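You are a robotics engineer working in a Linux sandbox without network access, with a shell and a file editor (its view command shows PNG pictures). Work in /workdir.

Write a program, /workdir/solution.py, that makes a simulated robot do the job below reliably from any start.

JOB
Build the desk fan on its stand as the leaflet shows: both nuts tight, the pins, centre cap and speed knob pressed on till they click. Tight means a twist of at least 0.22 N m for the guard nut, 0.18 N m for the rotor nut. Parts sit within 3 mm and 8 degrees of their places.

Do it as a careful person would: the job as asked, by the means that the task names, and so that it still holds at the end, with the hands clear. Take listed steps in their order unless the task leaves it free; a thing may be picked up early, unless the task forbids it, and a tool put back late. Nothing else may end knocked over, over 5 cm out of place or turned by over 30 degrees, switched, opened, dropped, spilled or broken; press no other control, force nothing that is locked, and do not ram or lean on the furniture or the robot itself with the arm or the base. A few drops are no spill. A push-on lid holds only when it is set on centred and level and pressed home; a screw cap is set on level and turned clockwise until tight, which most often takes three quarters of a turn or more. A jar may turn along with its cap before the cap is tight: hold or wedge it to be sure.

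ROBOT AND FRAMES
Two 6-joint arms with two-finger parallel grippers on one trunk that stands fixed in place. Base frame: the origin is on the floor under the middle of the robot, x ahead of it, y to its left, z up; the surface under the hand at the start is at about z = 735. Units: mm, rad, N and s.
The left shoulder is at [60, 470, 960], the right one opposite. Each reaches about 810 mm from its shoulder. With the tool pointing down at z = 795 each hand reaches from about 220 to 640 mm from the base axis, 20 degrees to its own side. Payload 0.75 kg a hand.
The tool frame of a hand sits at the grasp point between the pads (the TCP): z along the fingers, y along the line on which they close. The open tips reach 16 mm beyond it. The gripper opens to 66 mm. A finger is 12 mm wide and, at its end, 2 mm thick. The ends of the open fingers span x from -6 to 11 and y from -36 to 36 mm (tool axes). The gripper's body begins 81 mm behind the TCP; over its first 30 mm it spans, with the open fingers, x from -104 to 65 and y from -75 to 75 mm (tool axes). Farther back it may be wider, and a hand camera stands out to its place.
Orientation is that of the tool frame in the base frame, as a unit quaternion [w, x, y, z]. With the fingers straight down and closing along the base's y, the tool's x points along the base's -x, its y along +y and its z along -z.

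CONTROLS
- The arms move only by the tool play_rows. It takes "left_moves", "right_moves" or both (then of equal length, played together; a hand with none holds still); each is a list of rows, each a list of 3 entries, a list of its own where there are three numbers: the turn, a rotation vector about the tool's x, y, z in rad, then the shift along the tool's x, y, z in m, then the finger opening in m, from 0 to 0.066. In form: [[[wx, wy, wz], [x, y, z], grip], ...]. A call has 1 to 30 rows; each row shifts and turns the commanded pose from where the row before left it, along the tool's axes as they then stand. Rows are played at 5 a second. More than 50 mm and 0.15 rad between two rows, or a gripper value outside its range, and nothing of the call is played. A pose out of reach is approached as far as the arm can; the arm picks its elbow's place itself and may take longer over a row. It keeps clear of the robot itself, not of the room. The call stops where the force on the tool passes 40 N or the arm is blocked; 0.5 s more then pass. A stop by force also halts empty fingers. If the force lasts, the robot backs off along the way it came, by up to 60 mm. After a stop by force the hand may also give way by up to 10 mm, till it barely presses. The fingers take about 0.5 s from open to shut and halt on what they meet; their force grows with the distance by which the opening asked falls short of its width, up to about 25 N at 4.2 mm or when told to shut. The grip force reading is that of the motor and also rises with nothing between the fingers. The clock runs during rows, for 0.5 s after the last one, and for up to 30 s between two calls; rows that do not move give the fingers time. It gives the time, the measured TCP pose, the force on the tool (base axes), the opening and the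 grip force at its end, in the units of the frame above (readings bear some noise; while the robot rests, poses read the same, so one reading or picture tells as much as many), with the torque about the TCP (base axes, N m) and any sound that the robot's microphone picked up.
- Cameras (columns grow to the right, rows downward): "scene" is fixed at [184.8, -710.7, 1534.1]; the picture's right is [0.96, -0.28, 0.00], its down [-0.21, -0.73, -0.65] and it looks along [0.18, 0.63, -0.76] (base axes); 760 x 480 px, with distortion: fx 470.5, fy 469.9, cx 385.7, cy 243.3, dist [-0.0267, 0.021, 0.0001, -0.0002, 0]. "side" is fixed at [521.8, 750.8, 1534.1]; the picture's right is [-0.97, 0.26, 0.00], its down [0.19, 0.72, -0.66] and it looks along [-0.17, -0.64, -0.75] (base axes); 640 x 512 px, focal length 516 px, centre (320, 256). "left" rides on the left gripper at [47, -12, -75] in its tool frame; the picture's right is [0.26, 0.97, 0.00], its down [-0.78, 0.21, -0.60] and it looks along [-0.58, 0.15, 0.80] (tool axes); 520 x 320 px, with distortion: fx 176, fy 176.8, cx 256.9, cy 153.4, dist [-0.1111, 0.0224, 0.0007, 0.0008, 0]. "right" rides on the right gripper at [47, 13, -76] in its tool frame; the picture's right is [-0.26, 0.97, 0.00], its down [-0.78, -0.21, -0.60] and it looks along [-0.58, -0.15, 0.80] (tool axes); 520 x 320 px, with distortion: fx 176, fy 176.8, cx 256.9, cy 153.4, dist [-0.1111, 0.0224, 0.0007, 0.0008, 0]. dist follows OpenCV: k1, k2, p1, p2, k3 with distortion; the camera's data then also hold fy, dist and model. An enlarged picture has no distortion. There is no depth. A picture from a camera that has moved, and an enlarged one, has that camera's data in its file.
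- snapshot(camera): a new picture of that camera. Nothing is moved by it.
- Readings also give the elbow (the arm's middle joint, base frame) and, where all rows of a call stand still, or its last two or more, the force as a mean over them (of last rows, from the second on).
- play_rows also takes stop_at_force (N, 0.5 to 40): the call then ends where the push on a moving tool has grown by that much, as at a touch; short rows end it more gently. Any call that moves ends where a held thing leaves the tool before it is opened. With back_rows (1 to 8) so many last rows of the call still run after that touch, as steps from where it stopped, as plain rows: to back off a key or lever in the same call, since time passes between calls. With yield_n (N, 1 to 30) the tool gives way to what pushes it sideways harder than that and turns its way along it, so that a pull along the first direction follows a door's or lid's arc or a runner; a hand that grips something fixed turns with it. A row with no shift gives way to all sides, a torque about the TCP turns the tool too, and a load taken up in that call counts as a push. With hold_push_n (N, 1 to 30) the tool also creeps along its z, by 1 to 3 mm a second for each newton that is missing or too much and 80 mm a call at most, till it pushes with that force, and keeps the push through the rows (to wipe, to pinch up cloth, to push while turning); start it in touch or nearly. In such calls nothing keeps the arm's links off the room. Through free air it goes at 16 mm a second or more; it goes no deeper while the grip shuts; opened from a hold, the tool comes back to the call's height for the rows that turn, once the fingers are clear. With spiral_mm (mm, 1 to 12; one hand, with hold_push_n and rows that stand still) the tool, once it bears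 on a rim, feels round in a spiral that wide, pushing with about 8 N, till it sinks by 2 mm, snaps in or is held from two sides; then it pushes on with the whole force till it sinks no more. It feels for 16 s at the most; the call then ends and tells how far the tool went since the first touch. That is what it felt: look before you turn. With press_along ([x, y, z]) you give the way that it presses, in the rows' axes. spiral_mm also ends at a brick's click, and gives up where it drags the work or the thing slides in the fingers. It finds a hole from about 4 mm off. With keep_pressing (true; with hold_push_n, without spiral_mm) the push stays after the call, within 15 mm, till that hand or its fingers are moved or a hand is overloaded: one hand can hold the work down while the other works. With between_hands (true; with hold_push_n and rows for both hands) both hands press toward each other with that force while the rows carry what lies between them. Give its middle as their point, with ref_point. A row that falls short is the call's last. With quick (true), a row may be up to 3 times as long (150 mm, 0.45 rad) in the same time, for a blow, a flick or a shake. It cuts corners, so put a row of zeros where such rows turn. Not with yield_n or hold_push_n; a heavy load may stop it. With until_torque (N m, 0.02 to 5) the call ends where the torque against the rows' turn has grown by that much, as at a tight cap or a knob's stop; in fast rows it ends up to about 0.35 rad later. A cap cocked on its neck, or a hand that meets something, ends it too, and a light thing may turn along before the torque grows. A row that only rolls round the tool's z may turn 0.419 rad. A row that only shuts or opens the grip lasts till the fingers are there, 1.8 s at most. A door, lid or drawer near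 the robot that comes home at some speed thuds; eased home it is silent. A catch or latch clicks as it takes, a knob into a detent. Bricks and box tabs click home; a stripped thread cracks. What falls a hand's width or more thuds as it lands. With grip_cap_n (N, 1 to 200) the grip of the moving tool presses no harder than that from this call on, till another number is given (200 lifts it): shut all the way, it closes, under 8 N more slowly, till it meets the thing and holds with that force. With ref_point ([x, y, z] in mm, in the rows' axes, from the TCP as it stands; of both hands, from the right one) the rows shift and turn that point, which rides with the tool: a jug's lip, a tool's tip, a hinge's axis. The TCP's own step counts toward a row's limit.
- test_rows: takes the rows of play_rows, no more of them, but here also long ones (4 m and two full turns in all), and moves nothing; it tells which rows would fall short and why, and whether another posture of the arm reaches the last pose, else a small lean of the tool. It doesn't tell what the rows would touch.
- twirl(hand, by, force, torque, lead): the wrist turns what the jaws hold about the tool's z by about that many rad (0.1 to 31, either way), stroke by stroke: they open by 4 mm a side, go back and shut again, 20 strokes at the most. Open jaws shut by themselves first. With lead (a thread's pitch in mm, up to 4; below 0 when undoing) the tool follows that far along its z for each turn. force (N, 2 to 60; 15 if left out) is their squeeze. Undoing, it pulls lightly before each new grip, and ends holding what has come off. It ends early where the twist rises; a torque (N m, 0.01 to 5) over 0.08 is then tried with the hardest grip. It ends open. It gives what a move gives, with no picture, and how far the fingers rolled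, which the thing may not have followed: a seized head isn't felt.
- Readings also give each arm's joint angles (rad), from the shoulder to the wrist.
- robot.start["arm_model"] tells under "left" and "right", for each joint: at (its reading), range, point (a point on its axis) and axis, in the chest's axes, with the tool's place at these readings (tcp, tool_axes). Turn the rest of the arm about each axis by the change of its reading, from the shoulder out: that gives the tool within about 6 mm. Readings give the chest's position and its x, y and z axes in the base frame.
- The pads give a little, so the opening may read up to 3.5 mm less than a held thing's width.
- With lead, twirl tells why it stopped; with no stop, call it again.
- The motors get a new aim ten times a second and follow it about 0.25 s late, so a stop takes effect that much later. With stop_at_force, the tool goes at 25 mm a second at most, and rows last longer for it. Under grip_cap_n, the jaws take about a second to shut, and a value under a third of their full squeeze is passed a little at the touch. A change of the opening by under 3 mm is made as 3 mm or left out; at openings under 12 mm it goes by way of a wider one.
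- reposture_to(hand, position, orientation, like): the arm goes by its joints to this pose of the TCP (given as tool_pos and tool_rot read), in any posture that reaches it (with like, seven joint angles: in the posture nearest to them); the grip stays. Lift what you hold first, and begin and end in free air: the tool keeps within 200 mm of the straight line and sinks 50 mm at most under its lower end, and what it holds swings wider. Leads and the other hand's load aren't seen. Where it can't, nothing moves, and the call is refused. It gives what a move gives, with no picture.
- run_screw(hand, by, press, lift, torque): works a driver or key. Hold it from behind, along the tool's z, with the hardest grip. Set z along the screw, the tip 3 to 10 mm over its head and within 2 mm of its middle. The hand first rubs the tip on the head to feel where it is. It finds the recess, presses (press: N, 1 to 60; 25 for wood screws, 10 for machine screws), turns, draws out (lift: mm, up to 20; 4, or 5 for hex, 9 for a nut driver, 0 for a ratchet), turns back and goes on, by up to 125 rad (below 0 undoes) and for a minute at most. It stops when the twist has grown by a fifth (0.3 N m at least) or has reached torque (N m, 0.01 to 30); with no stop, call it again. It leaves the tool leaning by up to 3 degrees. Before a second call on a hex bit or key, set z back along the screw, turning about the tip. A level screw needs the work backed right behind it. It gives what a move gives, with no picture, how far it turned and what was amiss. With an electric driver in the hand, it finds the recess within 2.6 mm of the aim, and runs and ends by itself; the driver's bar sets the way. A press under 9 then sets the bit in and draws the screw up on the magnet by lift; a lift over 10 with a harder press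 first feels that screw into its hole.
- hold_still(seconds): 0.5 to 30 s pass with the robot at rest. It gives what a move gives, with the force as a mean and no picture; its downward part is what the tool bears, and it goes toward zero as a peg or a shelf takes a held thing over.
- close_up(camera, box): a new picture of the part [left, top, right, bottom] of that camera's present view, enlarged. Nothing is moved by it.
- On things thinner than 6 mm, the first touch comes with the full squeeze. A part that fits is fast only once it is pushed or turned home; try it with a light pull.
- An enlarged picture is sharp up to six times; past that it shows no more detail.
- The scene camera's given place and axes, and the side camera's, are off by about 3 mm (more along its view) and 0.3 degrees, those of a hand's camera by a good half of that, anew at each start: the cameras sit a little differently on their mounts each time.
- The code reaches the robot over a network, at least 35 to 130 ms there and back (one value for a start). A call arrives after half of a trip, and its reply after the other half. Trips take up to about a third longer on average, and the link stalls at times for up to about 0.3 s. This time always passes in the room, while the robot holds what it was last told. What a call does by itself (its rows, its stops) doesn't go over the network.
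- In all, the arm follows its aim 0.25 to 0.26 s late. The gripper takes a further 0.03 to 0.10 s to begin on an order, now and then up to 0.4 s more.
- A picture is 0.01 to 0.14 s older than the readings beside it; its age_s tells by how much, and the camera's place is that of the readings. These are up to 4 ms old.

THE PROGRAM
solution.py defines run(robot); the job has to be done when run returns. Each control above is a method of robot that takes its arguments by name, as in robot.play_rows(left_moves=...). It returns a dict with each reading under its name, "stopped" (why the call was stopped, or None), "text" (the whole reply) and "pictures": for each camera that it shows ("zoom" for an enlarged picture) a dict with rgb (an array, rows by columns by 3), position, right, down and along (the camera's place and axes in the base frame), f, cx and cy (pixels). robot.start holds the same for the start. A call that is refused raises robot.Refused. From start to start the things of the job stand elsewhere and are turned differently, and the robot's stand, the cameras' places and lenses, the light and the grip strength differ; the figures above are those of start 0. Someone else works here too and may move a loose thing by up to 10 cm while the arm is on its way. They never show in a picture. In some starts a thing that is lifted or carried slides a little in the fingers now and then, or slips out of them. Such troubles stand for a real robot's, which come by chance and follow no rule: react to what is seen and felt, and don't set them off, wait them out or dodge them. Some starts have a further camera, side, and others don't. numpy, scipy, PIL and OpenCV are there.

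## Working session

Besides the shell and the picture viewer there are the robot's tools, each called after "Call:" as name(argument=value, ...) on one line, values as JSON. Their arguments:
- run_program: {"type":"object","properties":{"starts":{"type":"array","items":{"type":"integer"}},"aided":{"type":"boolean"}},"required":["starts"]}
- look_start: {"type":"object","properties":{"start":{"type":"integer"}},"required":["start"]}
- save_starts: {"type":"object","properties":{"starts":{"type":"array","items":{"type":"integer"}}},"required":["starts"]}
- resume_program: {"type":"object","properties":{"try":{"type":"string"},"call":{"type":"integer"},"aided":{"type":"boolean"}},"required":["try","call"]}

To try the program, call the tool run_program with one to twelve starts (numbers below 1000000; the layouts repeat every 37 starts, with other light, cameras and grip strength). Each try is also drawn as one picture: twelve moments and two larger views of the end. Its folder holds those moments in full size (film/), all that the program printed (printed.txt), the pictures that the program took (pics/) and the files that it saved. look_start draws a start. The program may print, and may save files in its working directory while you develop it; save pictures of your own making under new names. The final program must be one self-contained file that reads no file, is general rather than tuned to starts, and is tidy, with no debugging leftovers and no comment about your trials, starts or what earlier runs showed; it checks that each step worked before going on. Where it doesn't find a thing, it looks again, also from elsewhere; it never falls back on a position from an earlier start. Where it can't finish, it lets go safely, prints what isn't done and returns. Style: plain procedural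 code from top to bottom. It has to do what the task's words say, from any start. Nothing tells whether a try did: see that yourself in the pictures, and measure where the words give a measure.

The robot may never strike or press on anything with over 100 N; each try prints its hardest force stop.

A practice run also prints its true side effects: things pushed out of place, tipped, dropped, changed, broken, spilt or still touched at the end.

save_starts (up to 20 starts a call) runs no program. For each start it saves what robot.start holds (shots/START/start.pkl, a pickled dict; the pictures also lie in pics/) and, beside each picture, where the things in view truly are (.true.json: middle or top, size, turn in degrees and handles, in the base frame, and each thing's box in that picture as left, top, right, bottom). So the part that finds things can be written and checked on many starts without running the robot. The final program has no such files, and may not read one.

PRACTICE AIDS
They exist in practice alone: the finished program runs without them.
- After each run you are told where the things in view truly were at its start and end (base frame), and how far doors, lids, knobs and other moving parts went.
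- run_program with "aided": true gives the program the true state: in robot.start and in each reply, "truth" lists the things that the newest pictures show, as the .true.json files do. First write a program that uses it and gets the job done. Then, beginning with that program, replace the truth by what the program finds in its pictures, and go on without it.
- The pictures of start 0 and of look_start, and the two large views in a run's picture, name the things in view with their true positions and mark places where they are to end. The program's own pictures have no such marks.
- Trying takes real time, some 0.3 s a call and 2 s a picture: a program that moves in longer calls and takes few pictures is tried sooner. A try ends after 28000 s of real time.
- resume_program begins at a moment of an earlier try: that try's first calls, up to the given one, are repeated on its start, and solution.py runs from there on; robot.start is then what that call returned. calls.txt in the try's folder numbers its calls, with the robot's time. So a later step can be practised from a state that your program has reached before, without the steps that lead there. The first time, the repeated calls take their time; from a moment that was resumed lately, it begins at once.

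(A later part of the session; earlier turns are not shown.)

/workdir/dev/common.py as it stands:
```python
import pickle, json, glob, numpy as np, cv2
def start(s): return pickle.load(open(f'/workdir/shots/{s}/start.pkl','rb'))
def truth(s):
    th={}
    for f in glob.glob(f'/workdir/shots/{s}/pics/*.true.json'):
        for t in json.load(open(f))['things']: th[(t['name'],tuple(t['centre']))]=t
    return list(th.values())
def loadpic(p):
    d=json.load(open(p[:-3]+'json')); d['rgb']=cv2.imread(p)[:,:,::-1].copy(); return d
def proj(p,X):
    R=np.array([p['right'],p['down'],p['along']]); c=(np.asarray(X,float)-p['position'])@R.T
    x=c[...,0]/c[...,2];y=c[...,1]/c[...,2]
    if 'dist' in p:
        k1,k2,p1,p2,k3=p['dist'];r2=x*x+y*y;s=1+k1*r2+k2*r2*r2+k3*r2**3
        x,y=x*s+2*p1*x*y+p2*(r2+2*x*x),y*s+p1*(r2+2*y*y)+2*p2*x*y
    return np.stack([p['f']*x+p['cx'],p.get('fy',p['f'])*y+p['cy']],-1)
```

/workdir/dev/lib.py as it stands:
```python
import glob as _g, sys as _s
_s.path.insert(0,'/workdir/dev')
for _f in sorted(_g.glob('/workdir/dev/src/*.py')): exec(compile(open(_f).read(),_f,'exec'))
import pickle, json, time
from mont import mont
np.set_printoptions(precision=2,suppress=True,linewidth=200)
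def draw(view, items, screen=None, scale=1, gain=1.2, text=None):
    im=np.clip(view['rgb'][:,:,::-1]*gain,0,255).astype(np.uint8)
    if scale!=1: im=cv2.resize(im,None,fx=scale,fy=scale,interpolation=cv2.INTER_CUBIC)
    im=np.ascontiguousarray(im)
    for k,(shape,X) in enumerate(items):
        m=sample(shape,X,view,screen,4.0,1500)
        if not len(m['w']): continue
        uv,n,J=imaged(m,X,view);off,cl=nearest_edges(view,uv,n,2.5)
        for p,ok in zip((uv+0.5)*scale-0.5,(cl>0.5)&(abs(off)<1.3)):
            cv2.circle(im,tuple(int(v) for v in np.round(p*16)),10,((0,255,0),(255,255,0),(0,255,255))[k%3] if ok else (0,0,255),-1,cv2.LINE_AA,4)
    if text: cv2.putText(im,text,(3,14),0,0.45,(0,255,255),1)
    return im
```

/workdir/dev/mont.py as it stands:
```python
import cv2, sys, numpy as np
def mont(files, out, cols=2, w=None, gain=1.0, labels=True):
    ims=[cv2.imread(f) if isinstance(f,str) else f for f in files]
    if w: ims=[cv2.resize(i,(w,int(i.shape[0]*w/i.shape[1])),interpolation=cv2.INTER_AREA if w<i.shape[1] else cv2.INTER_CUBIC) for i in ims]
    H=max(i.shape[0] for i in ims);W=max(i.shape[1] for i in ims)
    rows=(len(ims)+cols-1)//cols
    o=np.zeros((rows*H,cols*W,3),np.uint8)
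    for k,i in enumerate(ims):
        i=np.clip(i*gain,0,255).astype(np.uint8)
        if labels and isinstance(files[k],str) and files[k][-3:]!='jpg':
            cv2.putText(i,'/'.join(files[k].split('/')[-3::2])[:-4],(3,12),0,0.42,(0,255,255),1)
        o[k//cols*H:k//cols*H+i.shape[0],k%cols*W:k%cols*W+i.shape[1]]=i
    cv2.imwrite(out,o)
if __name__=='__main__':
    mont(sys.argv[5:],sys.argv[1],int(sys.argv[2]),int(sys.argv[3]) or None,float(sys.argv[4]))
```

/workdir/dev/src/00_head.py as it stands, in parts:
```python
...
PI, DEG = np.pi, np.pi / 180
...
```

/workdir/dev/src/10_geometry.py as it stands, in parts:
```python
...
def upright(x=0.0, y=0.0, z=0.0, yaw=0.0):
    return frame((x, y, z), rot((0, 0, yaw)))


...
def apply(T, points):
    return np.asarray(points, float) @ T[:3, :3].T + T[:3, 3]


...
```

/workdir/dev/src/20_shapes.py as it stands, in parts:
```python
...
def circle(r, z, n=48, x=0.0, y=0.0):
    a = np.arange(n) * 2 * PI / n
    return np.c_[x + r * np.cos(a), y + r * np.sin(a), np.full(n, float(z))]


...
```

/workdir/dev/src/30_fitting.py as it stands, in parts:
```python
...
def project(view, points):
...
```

Call:
run_program(starts=[0,1,2,3,4,5,6,7,8,9], aided=true)

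```text
start 0: the program ran to its end; ended at 29 s after 69 calls; force stops 0; side effects: none; picture: runs/016_start0/film.png
truly, at the start (base frame, mm): fan stand middle [450.0, 25.0, 818.0], turned -94.0 degrees; rear guard middle [512.0, 266.0, 757.0], turned -5.0 degrees; brass spacer middle [333.0, 172.0, 740.0], turned -119.0 degrees; rotor hub middle [255.0, 195.0, 744.0], turned -121.0 degrees; fan blade middle [299.0, -197.0, 748.0], turned 170.0 degrees; fan blade middle [242.0, -32.0, 748.0], turned 174.0 degrees; fan blade middle [267.0, -298.0, 748.0], turned 94.0 degrees; fan blade middle [345.0, -300.0, 748.0], turned -135.0 degrees; hub cover middle [338.0, 239.0, 742.0], turned 80.0 degrees; front guard middle [502.0, -240.0, 768.0], turned 81.0 degrees; guard nut middle [270.0, 80.0, 741.0], turned -67.0 degrees; rotor nut middle [401.0, 478.0, 745.0], turned -86.0 degrees; guard pin middle [356.0, -120.0, 742.0], turned -12.0 degrees; guard pin middle [294.0, -439.0, 742.0], turned -80.0 degrees; guard pin middle [223.0, -367.0, 742.0], turned -114.0 degrees; guard pin middle [453.0, -434.0, 742.0], turned -142.0 degrees
truly, at the end (base frame, mm): fan stand middle [450.0, 25.0, 818.0], turned -94.0 degrees; rear guard middle [512.0, 266.0, 757.0], turned -5.0 degrees; brass spacer middle [333.0, 172.0, 740.0], turned -119.0 degrees; rotor hub middle [255.0, 195.0, 744.0], turned -121.0 degrees; fan blade middle [299.0, -197.0, 748.0], turned 170.0 degrees; fan blade middle [242.0, -32.0, 748.0], turned 174.0 degrees; fan blade middle [267.0, -298.0, 748.0], turned 94.0 degrees; fan blade middle [345.0, -300.0, 748.0], turned -135.0 degrees; hub cover middle [338.0, 239.0, 742.0], turned 80.0 degrees; front guard middle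 [502.0, -240.0, 768.0], turned 81.0 degrees; guard nut middle [270.0, 80.0, 741.0], turned -67.0 degrees; rotor nut middle [401.0, 478.0, 745.0], turned -86.0 degrees; guard pin middle [356.0, -120.0, 742.0], turned -12.0 degrees; guard pin middle [294.0, -439.0, 742.0], turned -80.0 degrees; guard pin middle [223.0, -367.0, 742.0], turned -114.0 degrees; guard pin middle [453.0, -434.0, 742.0], turned -142.0 degrees

start 1: the program ran to its end; ended at 32 s after 72 calls; force stops 0; side effects: none; picture: runs/016_start1/film.png
truly, at the start (base frame, mm): fan stand middle [563.0, 5.0, 818.0], turned -94.0 degrees; rear guard middle [598.0, 238.0, 757.0], turned -178.0 degrees; brass spacer middle [421.0, 55.0, 740.0], turned 115.0 degrees; rotor hub middle [344.0, 97.0, 744.0], turned -32.0 degrees; fan blade middle [402.0, -41.0, 748.0], turned -60.0 degrees; fan blade middle [322.0, 224.0, 748.0], turned 57.0 degrees; fan blade middle [301.0, -136.0, 748.0], turned -115.0 degrees; fan blade middle [422.0, -186.0, 748.0], turned -120.0 degrees; hub cover middle [339.0, 381.0, 742.0], turned -36.0 degrees; front guard middle [570.0, -220.0, 768.0], turned 90.0 degrees; guard nut middle [411.0, 188.0, 741.0], turned 56.0 degrees; rotor nut middle [315.0, 519.0, 745.0], turned -102.0 degrees; guard pin middle [511.0, -407.0, 742.0], turned 23.0 degrees; guard pin middle [325.0, -52.0, 742.0], turned -45.0 degrees; guard pin middle [574.0, -95.0, 742.0], turned -106.0 degrees; guard pin middle [356.0, -207.0, 742.0], turned -86.0 degrees
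truly, at the end (base frame, mm): fan stand middle [563.0, 5.0, 818.0], turned -94.0 degrees; rear guard middle [598.0, 238.0, 757.0], turned -178.0 degrees; brass spacer middle [421.0, 55.0, 740.0], turned 115.0 degrees; rotor hub middle [344.0, 97.0, 744.0], turned -32.0 degrees; fan blade middle [402.0, -41.0, 748.0], turned -60.0 degrees; fan blade middle [322.0, 224.0, 748.0], turned 57.0 degrees; fan blade middle [301.0, -136.0, 748.0], turned -115.0 degrees; fan blade middle [422.0, -186.0, 748.0], turned -120.0 degrees; hub cover middle [339.0, 381.0, 742.0], turned -36.0 degrees; front guard middle [570.0, -220.0, 768.0], turned 90.0 degrees; guard nut middle [411.0, 188.0, 741.0], turned 56.0 degrees; rotor nut middle [315.0, 519.0, 745.0], turned -102.0 degrees; guard pin middle [511.0, -407.0, 742.0], turned 23.0 degrees; guard pin middle [325.0, -52.0, 742.0], turned -45.0 degrees; guard pin middle [574.0, -95.0, 742.0], turned -106.0 degrees; guard pin middle [356.0, -207.0, 742.0], turned -86.0 degrees

start 2: the program ran to its end; ended at 28 s after 71 calls; force stops 0; side effects: none; picture: runs/016_start2/film.png
truly, at the start (base frame, mm): fan stand middle [624.0, 99.0, 818.0], turned -88.0 degrees; rear guard middle [638.0, 331.0, 757.0], turned -91.0 degrees; brass spacer middle [378.0, 455.0, 740.0], turned 153.0 degrees; rotor hub middle [400.0, 558.0, 744.0], turned -123.0 degrees; fan blade middle [483.0, -55.0, 748.0], turned -69.0 degrees; fan blade middle [414.0, 107.0, 748.0], turned -34.0 degrees; fan blade middle [393.0, -151.0, 748.0], turned 148.0 degrees; fan blade middle [484.0, -177.0, 748.0], turned -105.0 degrees; hub cover middle [434.0, 215.0, 742.0], turned 47.0 degrees; front guard middle [683.0,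 -150.0, 768.0], turned -10.0 degrees; guard nut middle [465.0, 342.0, 741.0], turned -19.0 degrees; rotor nut middle [476.0, 441.0, 745.0], turned -23.0 degrees; guard pin middle [558.0, -351.0, 742.0], turned 150.0 degrees; guard pin middle [391.0, -2.0, 742.0], turned 45.0 degrees; guard pin middle [550.0, -9.0, 742.0], turned 61.0 degrees; guard pin middle [609.0, -287.0, 742.0], turned 164.0 degrees
truly, at the end (base frame, mm): fan stand middle [624.0, 99.0, 818.0], turned -88.0 degrees; rear guard middle [638.0, 331.0, 757.0], turned -91.0 degrees; brass spacer middle [378.0, 455.0, 740.0], turned 153.0 degrees; rotor hub middle [400.0, 558.0, 744.0], turned -123.0 degrees; fan blade middle [483.0, -55.0, 748.0], turned -69.0 degrees; fan blade middle [414.0, 107.0, 748.0], turned -34.0 degrees; fan blade middle [393.0, -151.0, 748.0], turned 148.0 degrees; fan blade middle [484.0, -177.0, 748.0], turned -105.0 degrees; hub cover middle [434.0, 215.0, 742.0], turned 47.0 degrees; front guard middle [683.0, -150.0, 768.0], turned -10.0 degrees; guard nut middle [465.0, 342.0, 741.0], turned -19.0 degrees; rotor nut middle [476.0, 441.0, 745.0], turned -23.0 degrees; guard pin middle [558.0, -351.0, 742.0], turned 150.0 degrees; guard pin middle [391.0, -2.0, 742.0], turned 45.0 degrees; guard pin middle [550.0, -9.0, 742.0], turned 61.0 degrees; guard pin middle [609.0, -287.0, 742.0], turned 164.0 degrees

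start 3: the program ran to its end; ended at 31 s after 71 calls; force stops 0; side effects: none; picture: runs/016_start3/film.png
truly, at the start (base frame, mm): fan stand middle [552.0, 16.0, 818.0], turned -102.0 degrees; rear guard middle [588.0, 244.0, 757.0], turned -90.0 degrees; brass spacer middle [493.0, -114.0, 740.0], turned -95.0 degrees; rotor hub middle [307.0, 154.0, 744.0], turned 88.0 degrees; fan blade middle [327.0, 16.0, 748.0], turned -17.0 degrees; fan blade middle [336.0, -99.0, 748.0], turned 9.0 degrees; fan blade middle [263.0, -195.0, 748.0], turned 88.0 degrees; fan blade middle [383.0, -226.0, 748.0], turned 41.0 degrees; hub cover middle [341.0, 327.0, 742.0], turned -105.0 degrees; front guard middle [552.0, -277.0, 768.0], turned -3.0 degrees; guard nut middle [394.0, 98.0, 741.0], turned -178.0 degrees; rotor nut middle [389.0, 224.0, 745.0], turned 58.0 degrees; guard pin middle [409.0, -301.0, 742.0], turned -111.0 degrees; guard pin middle [508.0, -436.0, 742.0], turned 148.0 degrees; guard pin middle [268.0, -311.0, 742.0], turned -7.0 degrees; guard pin middle [294.0, -275.0, 742.0], turned -80.0 degrees
truly, at the end (base frame, mm): fan stand middle [552.0, 16.0, 818.0], turned -102.0 degrees; rear guard middle [588.0, 244.0, 757.0], turned -90.0 degrees; brass spacer middle [493.0, -114.0, 740.0], turned -95.0 degrees; rotor hub middle [307.0, 154.0, 744.0], turned 88.0 degrees; fan blade middle [327.0, 16.0, 748.0], turned -17.0 degrees; fan blade middle [336.0, -99.0, 748.0], turned 9.0 degrees; fan blade middle [263.0, -195.0, 748.0], turned 88.0 degrees; fan blade middle [383.0, -226.0, 748.0], turned 41.0 degrees; hub cover middle [341.0, 327.0, 742.0], turned -105.0 degrees; front guard middle [552.0, -277.0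, 768.0], turned -3.0 degrees; guard nut middle [394.0, 98.0, 741.0], turned -178.0 degrees; rotor nut middle [389.0, 224.0, 745.0], turned 58.0 degrees; guard pin middle [409.0, -301.0, 742.0], turned -111.0 degrees; guard pin middle [508.0, -436.0, 742.0], turned 148.0 degrees; guard pin middle [268.0, -311.0, 742.0], turned -7.0 degrees; guard pin middle [294.0, -275.0, 742.0], turned -80.0 degrees

start 4: the program ran to its end; ended at 36 s after 71 calls; force stops 0; side effects: none; picture: runs/016_start4/film.png
truly, at the start (base frame, mm): fan stand middle [500.0, 28.0, 818.0], turned 95.0 degrees; rear guard middle [672.0, 306.0, 757.0], turned -103.0 degrees; brass spacer middle [314.0, -29.0, 740.0], turned -163.0 degrees; rotor hub middle [300.0, 203.0, 744.0], turned -81.0 degrees; fan blade middle [291.0, -184.0, 748.0], turned 80.0 degrees; fan blade middle [386.0, -192.0, 748.0], turned -117.0 degrees; fan blade middle [301.0, -273.0, 748.0], turned 104.0 degrees; fan blade middle [327.0, 49.0, 748.0], turned -128.0 degrees; hub cover middle [394.0, 168.0, 742.0], turned -167.0 degrees; front guard middle [542.0, -205.0, 768.0], turned -179.0 degrees; guard nut middle [320.0, 130.0, 741.0], turned -90.0 degrees; rotor nut middle [275.0, 423.0, 745.0], turned 71.0 degrees; guard pin middle [469.0, -335.0, 742.0], turned -42.0 degrees; guard pin middle [327.0, -343.0, 742.0], turned -26.0 degrees; guard pin middle [402.0, -260.0, 742.0], turned 114.0 degrees; guard pin middle [346.0, -98.0, 742.0], turned 10.0 degrees
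truly, at the end (base frame, mm): fan stand middle [500.0, 28.0, 818.0], turned 95.0 degrees; rear guard middle [672.0, 306.0, 757.0], turned -103.0 degrees; brass spacer middle [314.0, -29.0, 740.0], turned -163.0 degrees; rotor hub middle [300.0, 203.0, 744.0], turned -81.0 degrees; fan blade middle [291.0, -184.0, 748.0], turned 80.0 degrees; fan blade middle [386.0, -192.0, 748.0], turned -117.0 degrees; fan blade middle [301.0, -273.0, 748.0], turned 104.0 degrees; fan blade middle [327.0, 49.0, 748.0], turned -128.0 degrees; hub cover middle [394.0, 168.0, 742.0], turned -167.0 degrees; front guard middle [542.0, -205.0, 768.0], turned -179.0 degrees; guard nut middle [320.0, 130.0, 741.0], turned -90.0 degrees; rotor nut middle [275.0, 423.0, 745.0], turned 71.0 degrees; guard pin middle [469.0, -335.0, 742.0], turned -42.0 degrees; guard pin middle [327.0, -343.0, 742.0], turned -26.0 degrees; guard pin middle [402.0, -260.0, 742.0], turned 114.0 degrees; guard pin middle [346.0, -98.0, 742.0], turned 10.0 degrees

start 5: the program ran to its end; ended at 29 s after 71 calls; force stops 0; side effects: none; picture: runs/016_start5/film.png
truly, at the start (base frame, mm): fan stand middle [463.0, 79.0, 818.0], turned -89.0 degrees; rear guard middle [539.0, 296.0, 757.0], turned -178.0 degrees; brass spacer middle [512.0, 511.0, 740.0], turned 9.0 degrees; rotor hub middle [310.0, 401.0, 744.0], turned 155.0 degrees; fan blade middle [325.0, -45.0, 748.0], turned 80.0 degrees; fan blade middle [604.0, -52.0, 748.0], turned -14.0 degrees; fan blade middle [292.0, -176.0, 748.0], turned -85.0 degrees; fan blade middle [514.0, -346.0, 748.0], turned -74.0 degrees; hub cover middle [270.0, 230.0, 742.0], turned 150.0 degrees; front guard middle [535.0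, -190.0, 768.0], turned -90.0 degrees; guard nut middle [305.0, 102.0, 741.0], turned -175.0 degrees; rotor nut middle [385.0, 225.0, 745.0], turned 25.0 degrees; guard pin middle [383.0, -144.0, 742.0], turned 20.0 degrees; guard pin middle [347.0, -259.0, 742.0], turned -177.0 degrees; guard pin middle [290.0, -248.0, 742.0], turned -139.0 degrees; guard pin middle [414.0, -42.0, 742.0], turned -26.0 degrees
truly, at the end (base frame, mm): fan stand middle [463.0, 79.0, 818.0], turned -89.0 degrees; rear guard middle [539.0, 296.0, 757.0], turned -178.0 degrees; brass spacer middle [512.0, 511.0, 740.0], turned 9.0 degrees; rotor hub middle [310.0, 401.0, 744.0], turned 155.0 degrees; fan blade middle [325.0, -45.0, 748.0], turned 80.0 degrees; fan blade middle [604.0, -52.0, 748.0], turned -14.0 degrees; fan blade middle [292.0, -176.0, 748.0], turned -85.0 degrees; fan blade middle [514.0, -346.0, 748.0], turned -74.0 degrees; hub cover middle [270.0, 230.0, 742.0], turned 150.0 degrees; front guard middle [535.0, -190.0, 768.0], turned -90.0 degrees; guard nut middle [305.0, 102.0, 741.0], turned -175.0 degrees; rotor nut middle [385.0, 225.0, 745.0], turned 25.0 degrees; guard pin middle [383.0, -144.0, 742.0], turned 20.0 degrees; guard pin middle [347.0, -259.0, 742.0], turned -177.0 degrees; guard pin middle [290.0, -248.0, 742.0], turned -139.0 degrees; guard pin middle [414.0, -42.0, 742.0], turned -26.0 degrees

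start 6: the program ran to its end; ended at 29 s after 71 calls; force stops 0; side effects: none; picture: runs/016_start6/film.png
truly, at the start (base frame, mm): fan stand middle [509.0, 18.0, 818.0], turned -176.0 degrees; rear guard middle [539.0, 385.0, 757.0], turned -54.0 degrees; brass spacer middle [291.0, 405.0, 740.0], turned 42.0 degrees; rotor hub middle [355.0, 95.0, 744.0], turned -124.0 degrees; fan blade middle [366.0, -1.0, 748.0], turned -42.0 degrees; fan blade middle [291.0, 5.0, 748.0], turned -89.0 degrees; fan blade middle [374.0, -103.0, 748.0], turned 67.0 degrees; fan blade middle [388.0, -231.0, 748.0], turned -91.0 degrees; hub cover middle [356.0, 261.0, 742.0], turned -48.0 degrees; front guard middle [538.0, -195.0, 768.0], turned -87.0 degrees; guard nut middle [264.0, 164.0, 741.0], turned 76.0 degrees; rotor nut middle [292.0, 493.0, 745.0], turned -65.0 degrees; guard pin middle [485.0, -333.0, 742.0], turned -141.0 degrees; guard pin middle [277.0, -265.0, 742.0], turned 145.0 degrees; guard pin middle [391.0, -396.0, 742.0], turned 47.0 degrees; guard pin middle [601.0, -326.0, 742.0], turned -176.0 degrees
truly, at the end (base frame, mm): fan stand middle [509.0, 18.0, 818.0], turned -176.0 degrees; rear guard middle [539.0, 385.0, 757.0], turned -54.0 degrees; brass spacer middle [291.0, 405.0, 740.0], turned 42.0 degrees; rotor hub middle [355.0, 95.0, 744.0], turned -124.0 degrees; fan blade middle [366.0, -1.0, 748.0], turned -42.0 degrees; fan blade middle [291.0, 5.0, 748.0], turned -89.0 degrees; fan blade middle [374.0, -103.0, 748.0], turned 67.0 degrees; fan blade middle [388.0, -231.0, 748.0], turned -91.0 degrees; hub cover middle [356.0, 261.0, 742.0], turned -48.0 degrees; front guard middle [538.0, -195.0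, 768.0], turned -87.0 degrees; guard nut middle [264.0, 164.0, 741.0], turned 76.0 degrees; rotor nut middle [292.0, 493.0, 745.0], turned -65.0 degrees; guard pin middle [485.0, -333.0, 742.0], turned -141.0 degrees; guard pin middle [277.0, -265.0, 742.0], turned 145.0 degrees; guard pin middle [391.0, -396.0, 742.0], turned 47.0 degrees; guard pin middle [601.0, -326.0, 742.0], turned -176.0 degrees

start 7: the program ran to its end; ended at 31 s after 72 calls; force stops 0; side effects: none; picture: runs/016_start7/film.png
truly, at the start (base frame, mm): fan stand middle [574.0, -161.0, 818.0], turned -77.0 degrees; rear guard middle [656.0, 176.0, 757.0], turned 112.0 degrees; brass spacer middle [336.0, -68.0, 740.0], turned 141.0 degrees; rotor hub middle [625.0, -18.0, 744.0], turned 131.0 degrees; fan blade middle [383.0, -149.0, 748.0], turned 56.0 degrees; fan blade middle [456.0, -314.0, 748.0], turned -164.0 degrees; fan blade middle [300.0, -440.0, 748.0], turned 68.0 degrees; fan blade middle [430.0, -425.0, 748.0], turned -85.0 degrees; hub cover middle [342.0, 98.0, 742.0], turned -51.0 degrees; front guard middle [586.0, -459.0, 768.0], turned 2.0 degrees; guard nut middle [260.0, -6.0, 741.0], turned 62.0 degrees; rotor nut middle [516.0, 18.0, 745.0], turned -13.0 degrees; guard pin middle [355.0, -255.0, 742.0], turned -176.0 degrees; guard pin middle [452.0, -486.0, 742.0], turned 11.0 degrees; guard pin middle [374.0, -468.0, 742.0], turned 39.0 degrees; guard pin middle [348.0, -505.0, 742.0], turned 176.0 degrees
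truly, at the end (base frame, mm): fan stand middle [574.0, -161.0, 818.0], turned -77.0 degrees; rear guard middle [656.0, 176.0, 757.0], turned 112.0 degrees; brass spacer middle [336.0, -68.0, 740.0], turned 141.0 degrees; rotor hub middle [625.0, -18.0, 744.0], turned 131.0 degrees; fan blade middle [383.0, -149.0, 748.0], turned 56.0 degrees; fan blade middle [456.0, -314.0, 748.0], turned -164.0 degrees; fan blade middle [300.0, -440.0, 748.0], turned 68.0 degrees; fan blade middle [430.0, -425.0, 748.0], turned -85.0 degrees; hub cover middle [342.0, 98.0, 742.0], turned -51.0 degrees; front guard middle [586.0, -459.0, 768.0], turned 2.0 degrees; guard nut middle [260.0, -6.0, 741.0], turned 62.0 degrees; rotor nut middle [516.0, 18.0, 745.0], turned -13.0 degrees; guard pin middle [355.0, -255.0, 742.0], turned -176.0 degrees; guard pin middle [452.0, -486.0, 742.0], turned 11.0 degrees; guard pin middle [374.0, -468.0, 742.0], turned 39.0 degrees; guard pin middle [348.0, -505.0, 742.0], turned 176.0 degrees

start 8: the program ran to its end; ended at 35 s after 72 calls; force stops 0; side effects: none; picture: runs/016_start8/film.png
truly, at the start (base frame, mm): fan stand middle [601.0, 117.0, 818.0], turned 82.0 degrees; rear guard middle [611.0, 362.0, 757.0], turned -179.0 degrees; brass spacer middle [491.0, 425.0, 740.0], turned -102.0 degrees; rotor hub middle [418.0, 283.0, 744.0], turned -119.0 degrees; fan blade middle [319.0, -33.0, 748.0], turned 82.0 degrees; fan blade middle [609.0, -68.0, 748.0], turned 32.0 degrees; fan blade middle [392.0, -243.0, 748.0], turned -126.0 degrees; fan blade middle [408.0, -90.0, 748.0], turned -160.0 degrees; hub cover middle [364.0, 469.0, 742.0], turned -10.0 degrees; front guard middle [631.0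, -227.0, 768.0], turned -87.0 degrees; guard nut middle [434.0, 176.0, 741.0], turned -67.0 degrees; rotor nut middle [338.0, 148.0, 745.0], turned 122.0 degrees; guard pin middle [478.0, -443.0, 742.0], turned -161.0 degrees; guard pin middle [489.0, -246.0, 742.0], turned 147.0 degrees; guard pin middle [323.0, -112.0, 742.0], turned 91.0 degrees; guard pin middle [394.0, -330.0, 742.0], turned 59.0 degrees
truly, at the end (base frame, mm): fan stand middle [601.0, 117.0, 818.0], turned 82.0 degrees; rear guard middle [611.0, 362.0, 757.0], turned -179.0 degrees; brass spacer middle [491.0, 425.0, 740.0], turned -102.0 degrees; rotor hub middle [418.0, 283.0, 744.0], turned -119.0 degrees; fan blade middle [319.0, -33.0, 748.0], turned 82.0 degrees; fan blade middle [609.0, -68.0, 748.0], turned 32.0 degrees; fan blade middle [392.0, -243.0, 748.0], turned -126.0 degrees; fan blade middle [408.0, -90.0, 748.0], turned -160.0 degrees; hub cover middle [364.0, 469.0, 742.0], turned -10.0 degrees; front guard middle [631.0, -227.0, 768.0], turned -87.0 degrees; guard nut middle [434.0, 176.0, 741.0], turned -67.0 degrees; rotor nut middle [338.0, 148.0, 745.0], turned 122.0 degrees; guard pin middle [478.0, -443.0, 742.0], turned -161.0 degrees; guard pin middle [489.0, -246.0, 742.0], turned 147.0 degrees; guard pin middle [323.0, -112.0, 742.0], turned 91.0 degrees; guard pin middle [394.0, -330.0, 742.0], turned 59.0 degrees

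start 9: the program ran to its end; ended at 29 s after 72 calls; force stops 0; side effects: none; picture: runs/016_start9/film.png
truly, at the start (base frame, mm): fan stand middle [535.0, 23.0, 818.0], turned -13.0 degrees; rear guard middle [673.0, 284.0, 757.0], turned -176.0 degrees; brass spacer middle [409.0, -67.0, 740.0], turned -65.0 degrees; rotor hub middle [490.0, 313.0, 744.0], turned 31.0 degrees; fan blade middle [385.0, 1.0, 748.0], turned -19.0 degrees; fan blade middle [356.0, -301.0, 748.0], turned -21.0 degrees; fan blade middle [644.0, -409.0, 748.0], turned 1.0 degrees; fan blade middle [437.0, -217.0, 748.0], turned -114.0 degrees; hub cover middle [467.0, 218.0, 742.0], turned 153.0 degrees; front guard middle [599.0, -250.0, 768.0], turned -87.0 degrees; guard nut middle [401.0, 76.0, 741.0], turned 97.0 degrees; rotor nut middle [448.0, 410.0, 745.0], turned 32.0 degrees; guard pin middle [382.0, -121.0, 742.0], turned -51.0 degrees; guard pin middle [440.0, -277.0, 742.0], turned 2.0 degrees; guard pin middle [318.0, -380.0, 742.0], turned 106.0 degrees; guard pin middle [427.0, -332.0, 742.0], turned -113.0 degrees
truly, at the end (base frame, mm): fan stand middle [535.0, 23.0, 818.0], turned -13.0 degrees; rear guard middle [673.0, 284.0, 757.0], turned -176.0 degrees; brass spacer middle [409.0, -67.0, 740.0], turned -65.0 degrees; rotor hub middle [490.0, 313.0, 744.0], turned 31.0 degrees; fan blade middle [385.0, 1.0, 748.0], turned -19.0 degrees; fan blade middle [356.0, -301.0, 748.0], turned -21.0 degrees; fan blade middle [644.0, -409.0, 748.0], turned 1.0 degrees; fan blade middle [437.0, -217.0, 748.0], turned -114.0 degrees; hub cover middle [467.0, 218.0, 742.0], turned 153.0 degrees; front guard middle [599.0, -250.0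, 768.0], turned -87.0 degrees; guard nut middle [401.0, 76.0, 741.0], turned 97.0 degrees; rotor nut middle [448.0, 410.0, 745.0], turned 32.0 degrees; guard pin middle [382.0, -121.0, 742.0], turned -51.0 degrees; guard pin middle [440.0, -277.0, 742.0], turned 2.0 degrees; guard pin middle [318.0, -380.0, 742.0], turned 106.0 degrees; guard pin middle [427.0, -332.0, 742.0], turned -113.0 degrees
```

```bash
cd /workdir/dev; grep -h -E "BAD|Trace|Error|<" ../runs/016_start*/log.txt | head -20; cat > sv.py <<'E'
from lib import *
from common import start, truth
def load(s,run='016'):
    D=pickle.load(open(f'/workdir/runs/{run}_start{s}/survey.pkl','rb'))
    def un(v): v['rgb']=cv2.imdecode(v['rgb'],1);return v
    for k in D:
        if isinstance(D[k],list): D[k]=[un(v) for v in D[k]]
        elif isinstance(D[k],dict): un(D[k])
    return D
GX,GY=np.arange(150,830,1.0),np.arange(-600,720,1.0)
GRID=np.stack([*np.meshgrid(GX,GY,indexing='ij'),np.full((len(GX),len(GY)),740.)],-1)
def top(views):
    im=np.zeros(GRID.shape,np.uint8);best=np.zeros(GRID.shape[:2])
    for v in views:
        uv=project(v,GRID).astype(np.float32);m=np.minimum(uv,v['size']-1-uv).min(-1)
        t=cv2.remap(v['rgb'],uv,None,cv2.INTER_LINEAR);k=m>best;im[k]=t[k];best[k]=m[k]
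    return im
if __name__=='__main__':
    ims=[]
    for s in (0,2,4,7,8,9):
        D=load(s);print(s,{k:len(v) for k,v in D.items() if isinstance(v,list)})
        ims.append(top(D['scene'])[::-1,::-1,::-1])
    mont(ims,'/workdir/view/a.png',2,960,1.2)
E
python sv.py
```

```text
  23.1 c57   see 013 right stand m0.94 n24 s0 BAD [0.4 0.1 0.3] [ 0. -0. -0.]
  17.2 c45   see 009 left stand m0.00 n0 s0 BAD [0. 0. 0.] [0. 0. 0.]
  28.3 c67   see 015 right stand m0.00 n0 s0 BAD [0. 0. 0.] [0. 0. 0.]
  15.1 c44   see 009 left stand m0.00 n0 s0 BAD [0. 0. 0.] [0. 0. 0.]
  25.2 c66   see 015 right stand m0.00 n0 s0 BAD [0. 0. 0.] [0. 0. 0.]
  16.6 c45   see 009 left stand m0.00 n0 s0 BAD [0. 0. 0.] [0. 0. 0.]
  27.4 c66   see 015 right stand m0.00 n0 s0 BAD [0. 0. 0.] [0. 0. 0.]
  19.7 c45   see 009 left stand m0.00 n0 s0 BAD [0. 0. 0.] [0. 0. 0.]
  23.5 c59   see 013 right stand m0.85 n24 s0 BAD [ 0.  -0.9 -1.2] [-0.1 -0.  -0. ]
  26.0 c66   see 015 right stand m0.97 n9 s0 BAD [-0.6  0.3  0.5] [0. 0. 0.]
  15.6 c45   see 009 left stand m0.00 n0 s0 BAD [0. 0. 0.] [0. 0. 0.]
  25.8 c66   see 015 right stand m0.00 n0 s0 BAD [0. 0. 0.] [0. 0. 0.]
  16.6 c45   see 009 left stand m0.00 n0 s0 BAD [0. 0. 0.] [0. 0. 0.]
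  27.4 c67   see 015 right stand m0.78 n16 s0 BAD [0.  0.3 0.4] [ 0. -0.  0.]
  18.9 c45   see 009 left stand m0.00 n0 s0 BAD [0. 0. 0.] [0. 0. 0.]
  30.8 c67   see 015 right stand m0.00 n0 s0 BAD [0. 0. 0.] [0. 0. 0.]
  15.4 c45   see 009 left stand m0.00 n0 s0 BAD [0. 0. 0.] [0. 0. 0.]
  25.7 c67   see 015 right stand m0.00 n0 s0 BAD [0. 0. 0.] [0. 0. 0.]
0 {'scene': 10, 'side': 10, 'left0': 3, 'left1': 5, 'left2': 3, 'right0': 3, 'right1': 4, 'right2': 3}
2 {'scene': 10, 'side': 10, 'left0': 3, 'left1': 5, 'left2': 4, 'right0': 4, 'right1': 4, 'right2': 3}
4 {'scene': 10, 'side': 10, 'left0': 4, 'left1': 5, 'left2': 4, 'right0': 3, 'right1': 4, 'right2': 3}
7 {'scene': 10, 'side': 10, 'left0': 4, 'left1': 5, 'left2': 5, 'right0': 3, 'right1': 4, 'right2': 3}
8 {'scene': 10, 'side': 10, 'left0': 4, 'left1': 5, 'left2': 4, 'right0': 4, 'right1': 4, 'right2': 3}
9 {'scene': 10, 'side': 10, 'left0': 4, 'left1': 5, 'left2': 4, 'right0': 4, 'right1': 4, 'right2': 3}
```

View /workdir/view/a.png

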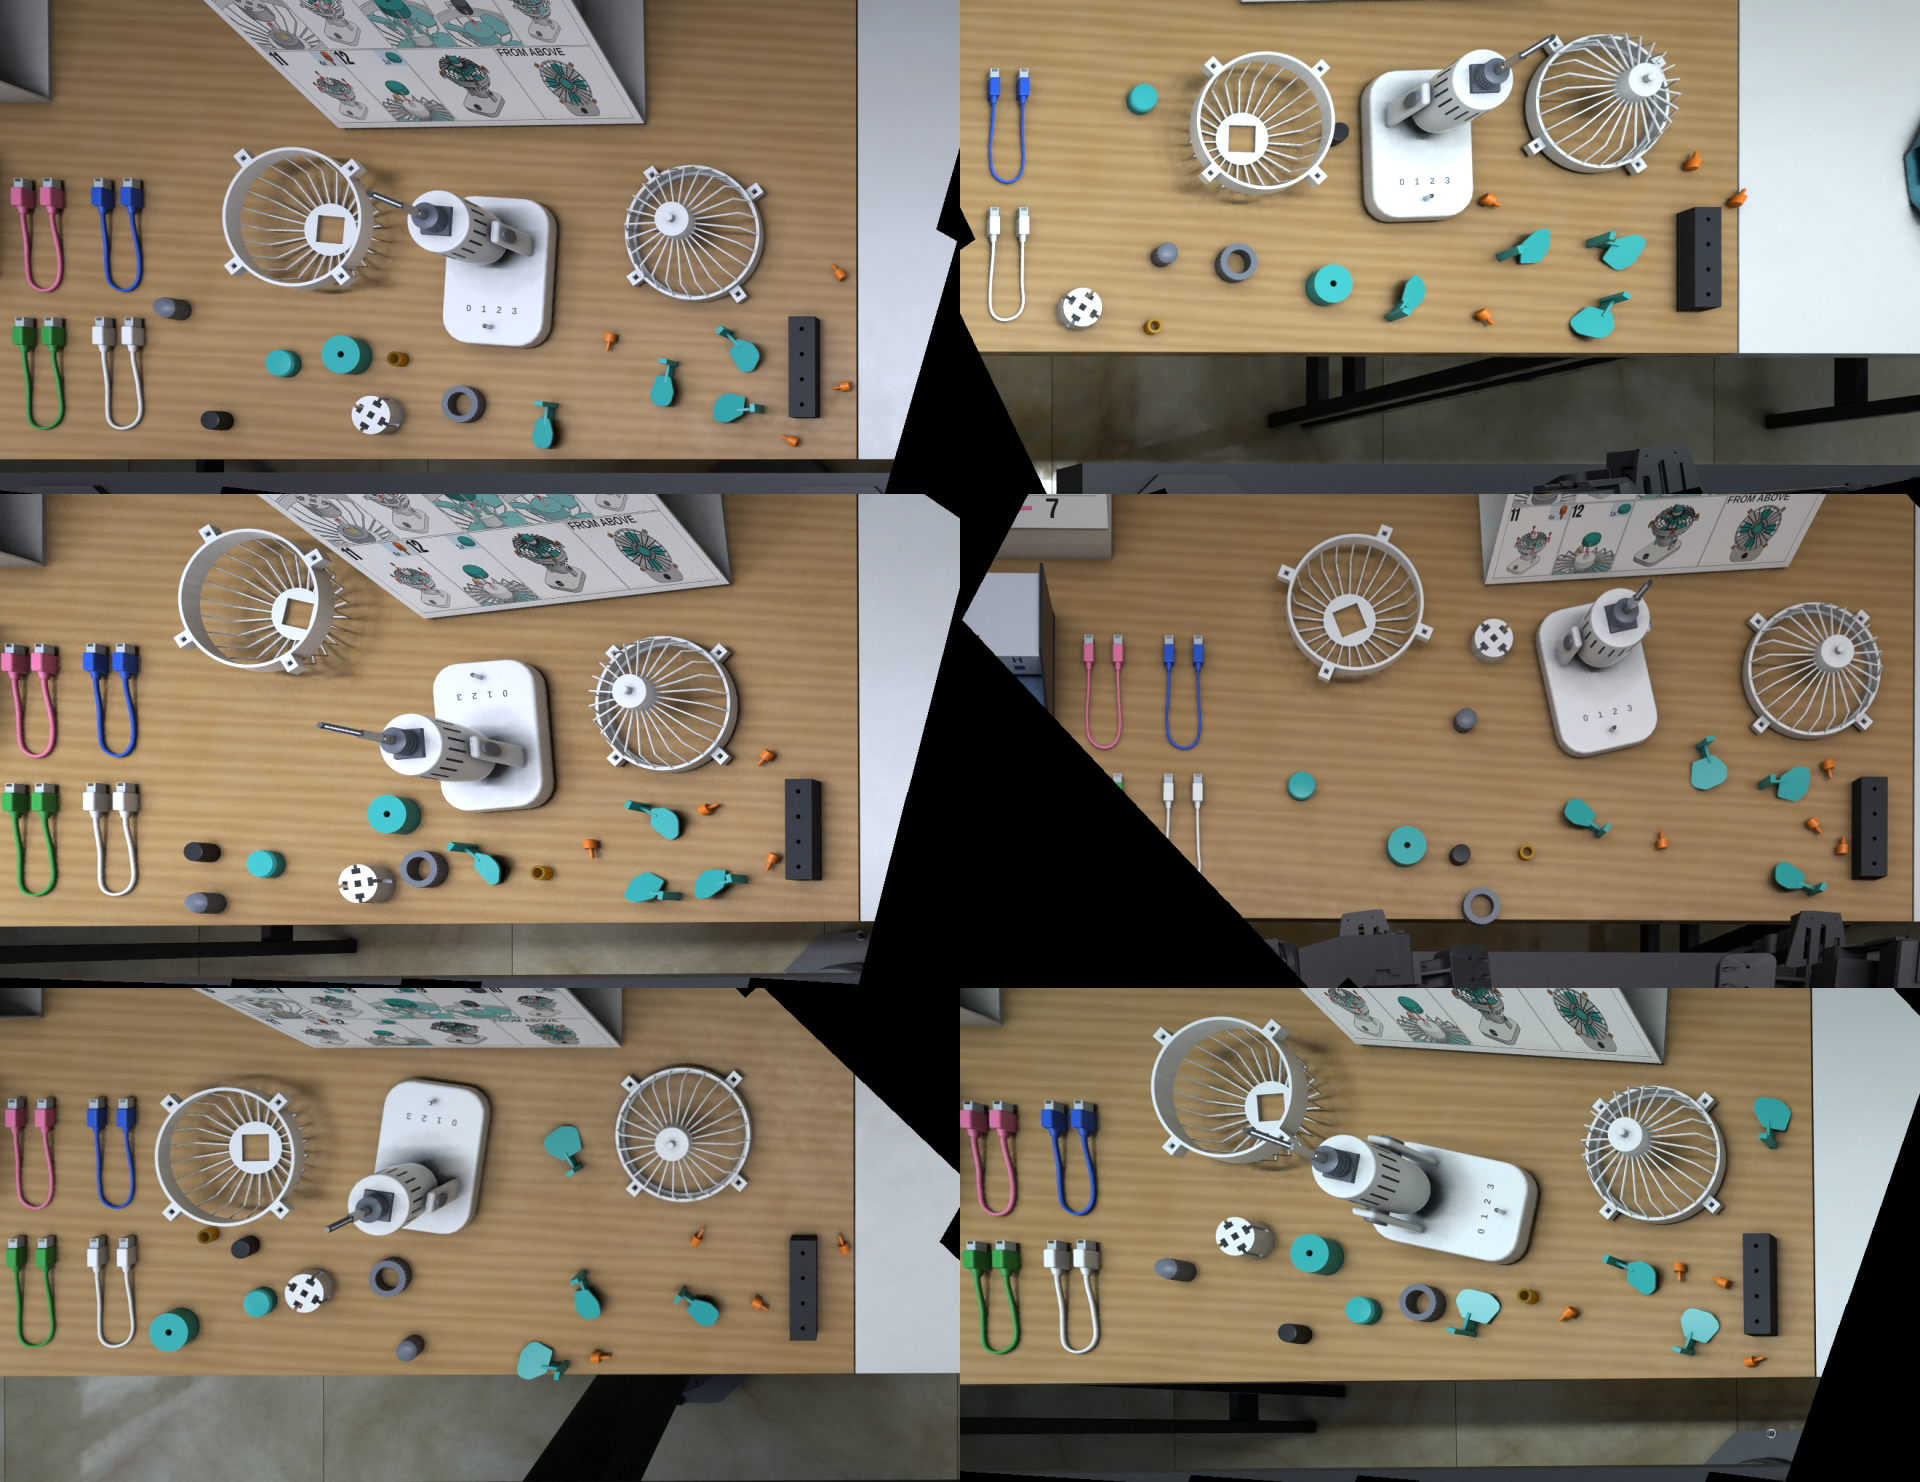

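```bash
cd /workdir/dev; cat > /tmp/c.py <<'E'
import sys; sys.path.insert(0,'/workdir/dev')
from sv import *
K={'fan stand':(14,12,(0,-45)),'brass spacer':(5,9,0),'rotor hub':(18,22,0),'fan blade':(11,9,(10,0)),'hub cover':(15,20,0),'guard nut':(12,20.5,0),'rotor nut':(18,9,0),'guard pin':(7,3,(3,0)),'front guard':(60,14,0)}
R={}
for s in range(10):
    D=load(s)
    for cam in ('scene','side','left1','right1'):
        if cam not in D: continue
        im=top(D[cam]);val=im.max(-1)>0;L=np.log(cv2.blur(im.astype(np.float32),(3,3))+6);a=L[...,0]-L[...,1];b=L[...,2]-L[...,1]
        m=val&(a>0.03)&(b<-0.12)
        w=np.array([np.median(a[m]),np.median(b[m]),np.median(L[...,1][m])])
        R.setdefault('wood abs',[]).append(w)
        R.setdefault('wood lo',[]).append(np.percentile(np.c_[a[m],b[m],L[...,1][m]]-w,3,axis=0));R.setdefault('wood hi',[]).append(np.percentile(np.c_[a[m],b[m],L[...,1][m]]-w,97,axis=0))
        eye=D[cam][0]['pose'][:3,3]
        for t in truth(s):
            if t['name'] not in K: continue
            z,r,o=K[t['name']];c=upright(*t['centre'][:2],735,t['yaw']*DEG)
            P=apply(c,circle(r,z,24,*(o or (0,0))));P=eye+(P-eye)*(740-eye[2])/(P[:,2:]-eye[2])
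            i,j=(P[:,0]-150).astype(int),(P[:,1]+600).astype(int)
            if i.min()<0 or i.max()>=680 or j.min()<0 or j.max()>=1320 or not val[i,j].all(): continue
            v=np.median(np.c_[a[i,j],b[i,j],L[i,j,1]],0)-w
            if cam in('scene','side'): R.setdefault(t['name'],[]).append(v)
            else: R.setdefault(t['name']+' H',[]).append(v)
for k,v in sorted(R.items()):
    v=np.array(v);print('%-16s'%k,len(v),*[np.percentile(v[:,i],[0,15,50,85,100]) for i in range(3)])
E
python /tmp/c.py
```

```text
brass spacer     20 [-0.01  0.01  0.06  0.23  0.25] [-1.15 -0.99 -0.52 -0.18  0.02] [-0.73 -0.62 -0.39 -0.01  0.12]
brass spacer H   16 [-0.26 -0.2  -0.11  0.15  0.2 ] [-0.87 -0.68  0.21  0.32  0.36] [-2.29 -1.62 -1.44 -0.65  0.65]
fan blade        80 [-1.27 -1.22 -1.18 -0.84 -0.55] [0.27 0.31 0.32 0.33 0.34] [0.18 0.25 0.28 0.34 0.52]
fan blade H      72 [-1.27 -1.2  -0.65 -0.14 -0.08] [0.12 0.25 0.32 0.34 0.41] [-2.26 -1.52 -0.93  0.28  0.52]
fan stand        20 [-0.23 -0.22 -0.22 -0.21 -0.2 ] [0.32 0.33 0.34 0.35 0.36] [0.56 0.57 0.59 0.62 0.65]
fan stand H      20 [-0.22 -0.22 -0.22 -0.16 -0.11] [0.23 0.28 0.34 0.35 0.36] [-2.26 -1.55  0.36  0.63  0.67]
front guard      20 [-0.22 -0.22 -0.21 -0.21 -0.2 ] [0.32 0.33 0.34 0.35 0.35] [0.32 0.52 0.55 0.58 0.63]
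front guard H    12 [-0.22 -0.22 -0.22 -0.21 -0.18] [0.3  0.33 0.34 0.34 0.35] [-1.21  0.52  0.58  0.6   0.68]
guard nut        20 [-0.26 -0.25 -0.23 -0.1  -0.01] [0.05 0.23 0.39 0.43 0.43] [-0.52 -0.37 -0.02  0.03  0.07]
guard nut H      18 [-0.27 -0.25 -0.24 -0.16 -0.09] [0.18 0.27 0.41 0.43 0.44] [-1.75 -1.52 -0.06  0.02  0.1 ]
guard pin        80 [-0.02  0.22  0.35  0.43  0.52] [-0.96 -0.69 -0.38 -0.16  0.1 ] [-1.18 -0.65 -0.25  0.01  0.14]
guard pin H      55 [-0.26 -0.18  0.31  0.36  0.58] [-0.98 -0.47 -0.23  0.33  0.41] [-2.25 -1.48 -0.39 -0.03  0.11]
hub cover        20 [-1.19 -1.16 -1.08 -0.95 -0.75] [0.3  0.32 0.33 0.34 0.34] [0.27 0.33 0.36 0.39 0.44]
hub cover H      16 [-1.13 -0.88 -0.64 -0.21 -0.19] [0.27 0.3  0.33 0.34 0.37] [-1.6  -1.55  0.25  0.42  0.48]
rotor hub        20 [-0.22 -0.22 -0.21 -0.2  -0.15] [0.25 0.32 0.33 0.35 0.36] [-0.08  0.05  0.55  0.63  0.7 ]
rotor hub H      15 [-0.24 -0.24 -0.22 -0.2  -0.1 ] [0.2  0.31 0.35 0.36 0.39] [-1.65 -1.58  0.48  0.64  0.7 ]
rotor nut        20 [-0.26 -0.25 -0.25 -0.22 -0.02] [0.02 0.37 0.41 0.43 0.44] [-0.18 -0.11 -0.05 -0.02  0.1 ]
rotor nut H      10 [-0.26 -0.26 -0.25 -0.2  -0.19] [0.29 0.34 0.42 0.43 0.44] [-1.69 -0.69 -0.17 -0.05  0.04]
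wood abs         40 [0.12 0.15 0.18 0.22 0.25] [-0.37 -0.33 -0.31 -0.27 -0.23] [4.57 4.64 4.72 4.8  4.88]
wood hi          40 [0.02 0.02 0.03 0.03 0.04] [0.07 0.1  0.15 0.19 0.23] [0.12 0.15 0.17 0.2  0.25]
wood lo          40 [-0.17 -0.16 -0.1  -0.05 -0.03] [-0.08 -0.06 -0.05 -0.05 -0.04] [-1.74 -1.58 -1.01 -0.57 -0.39]
```

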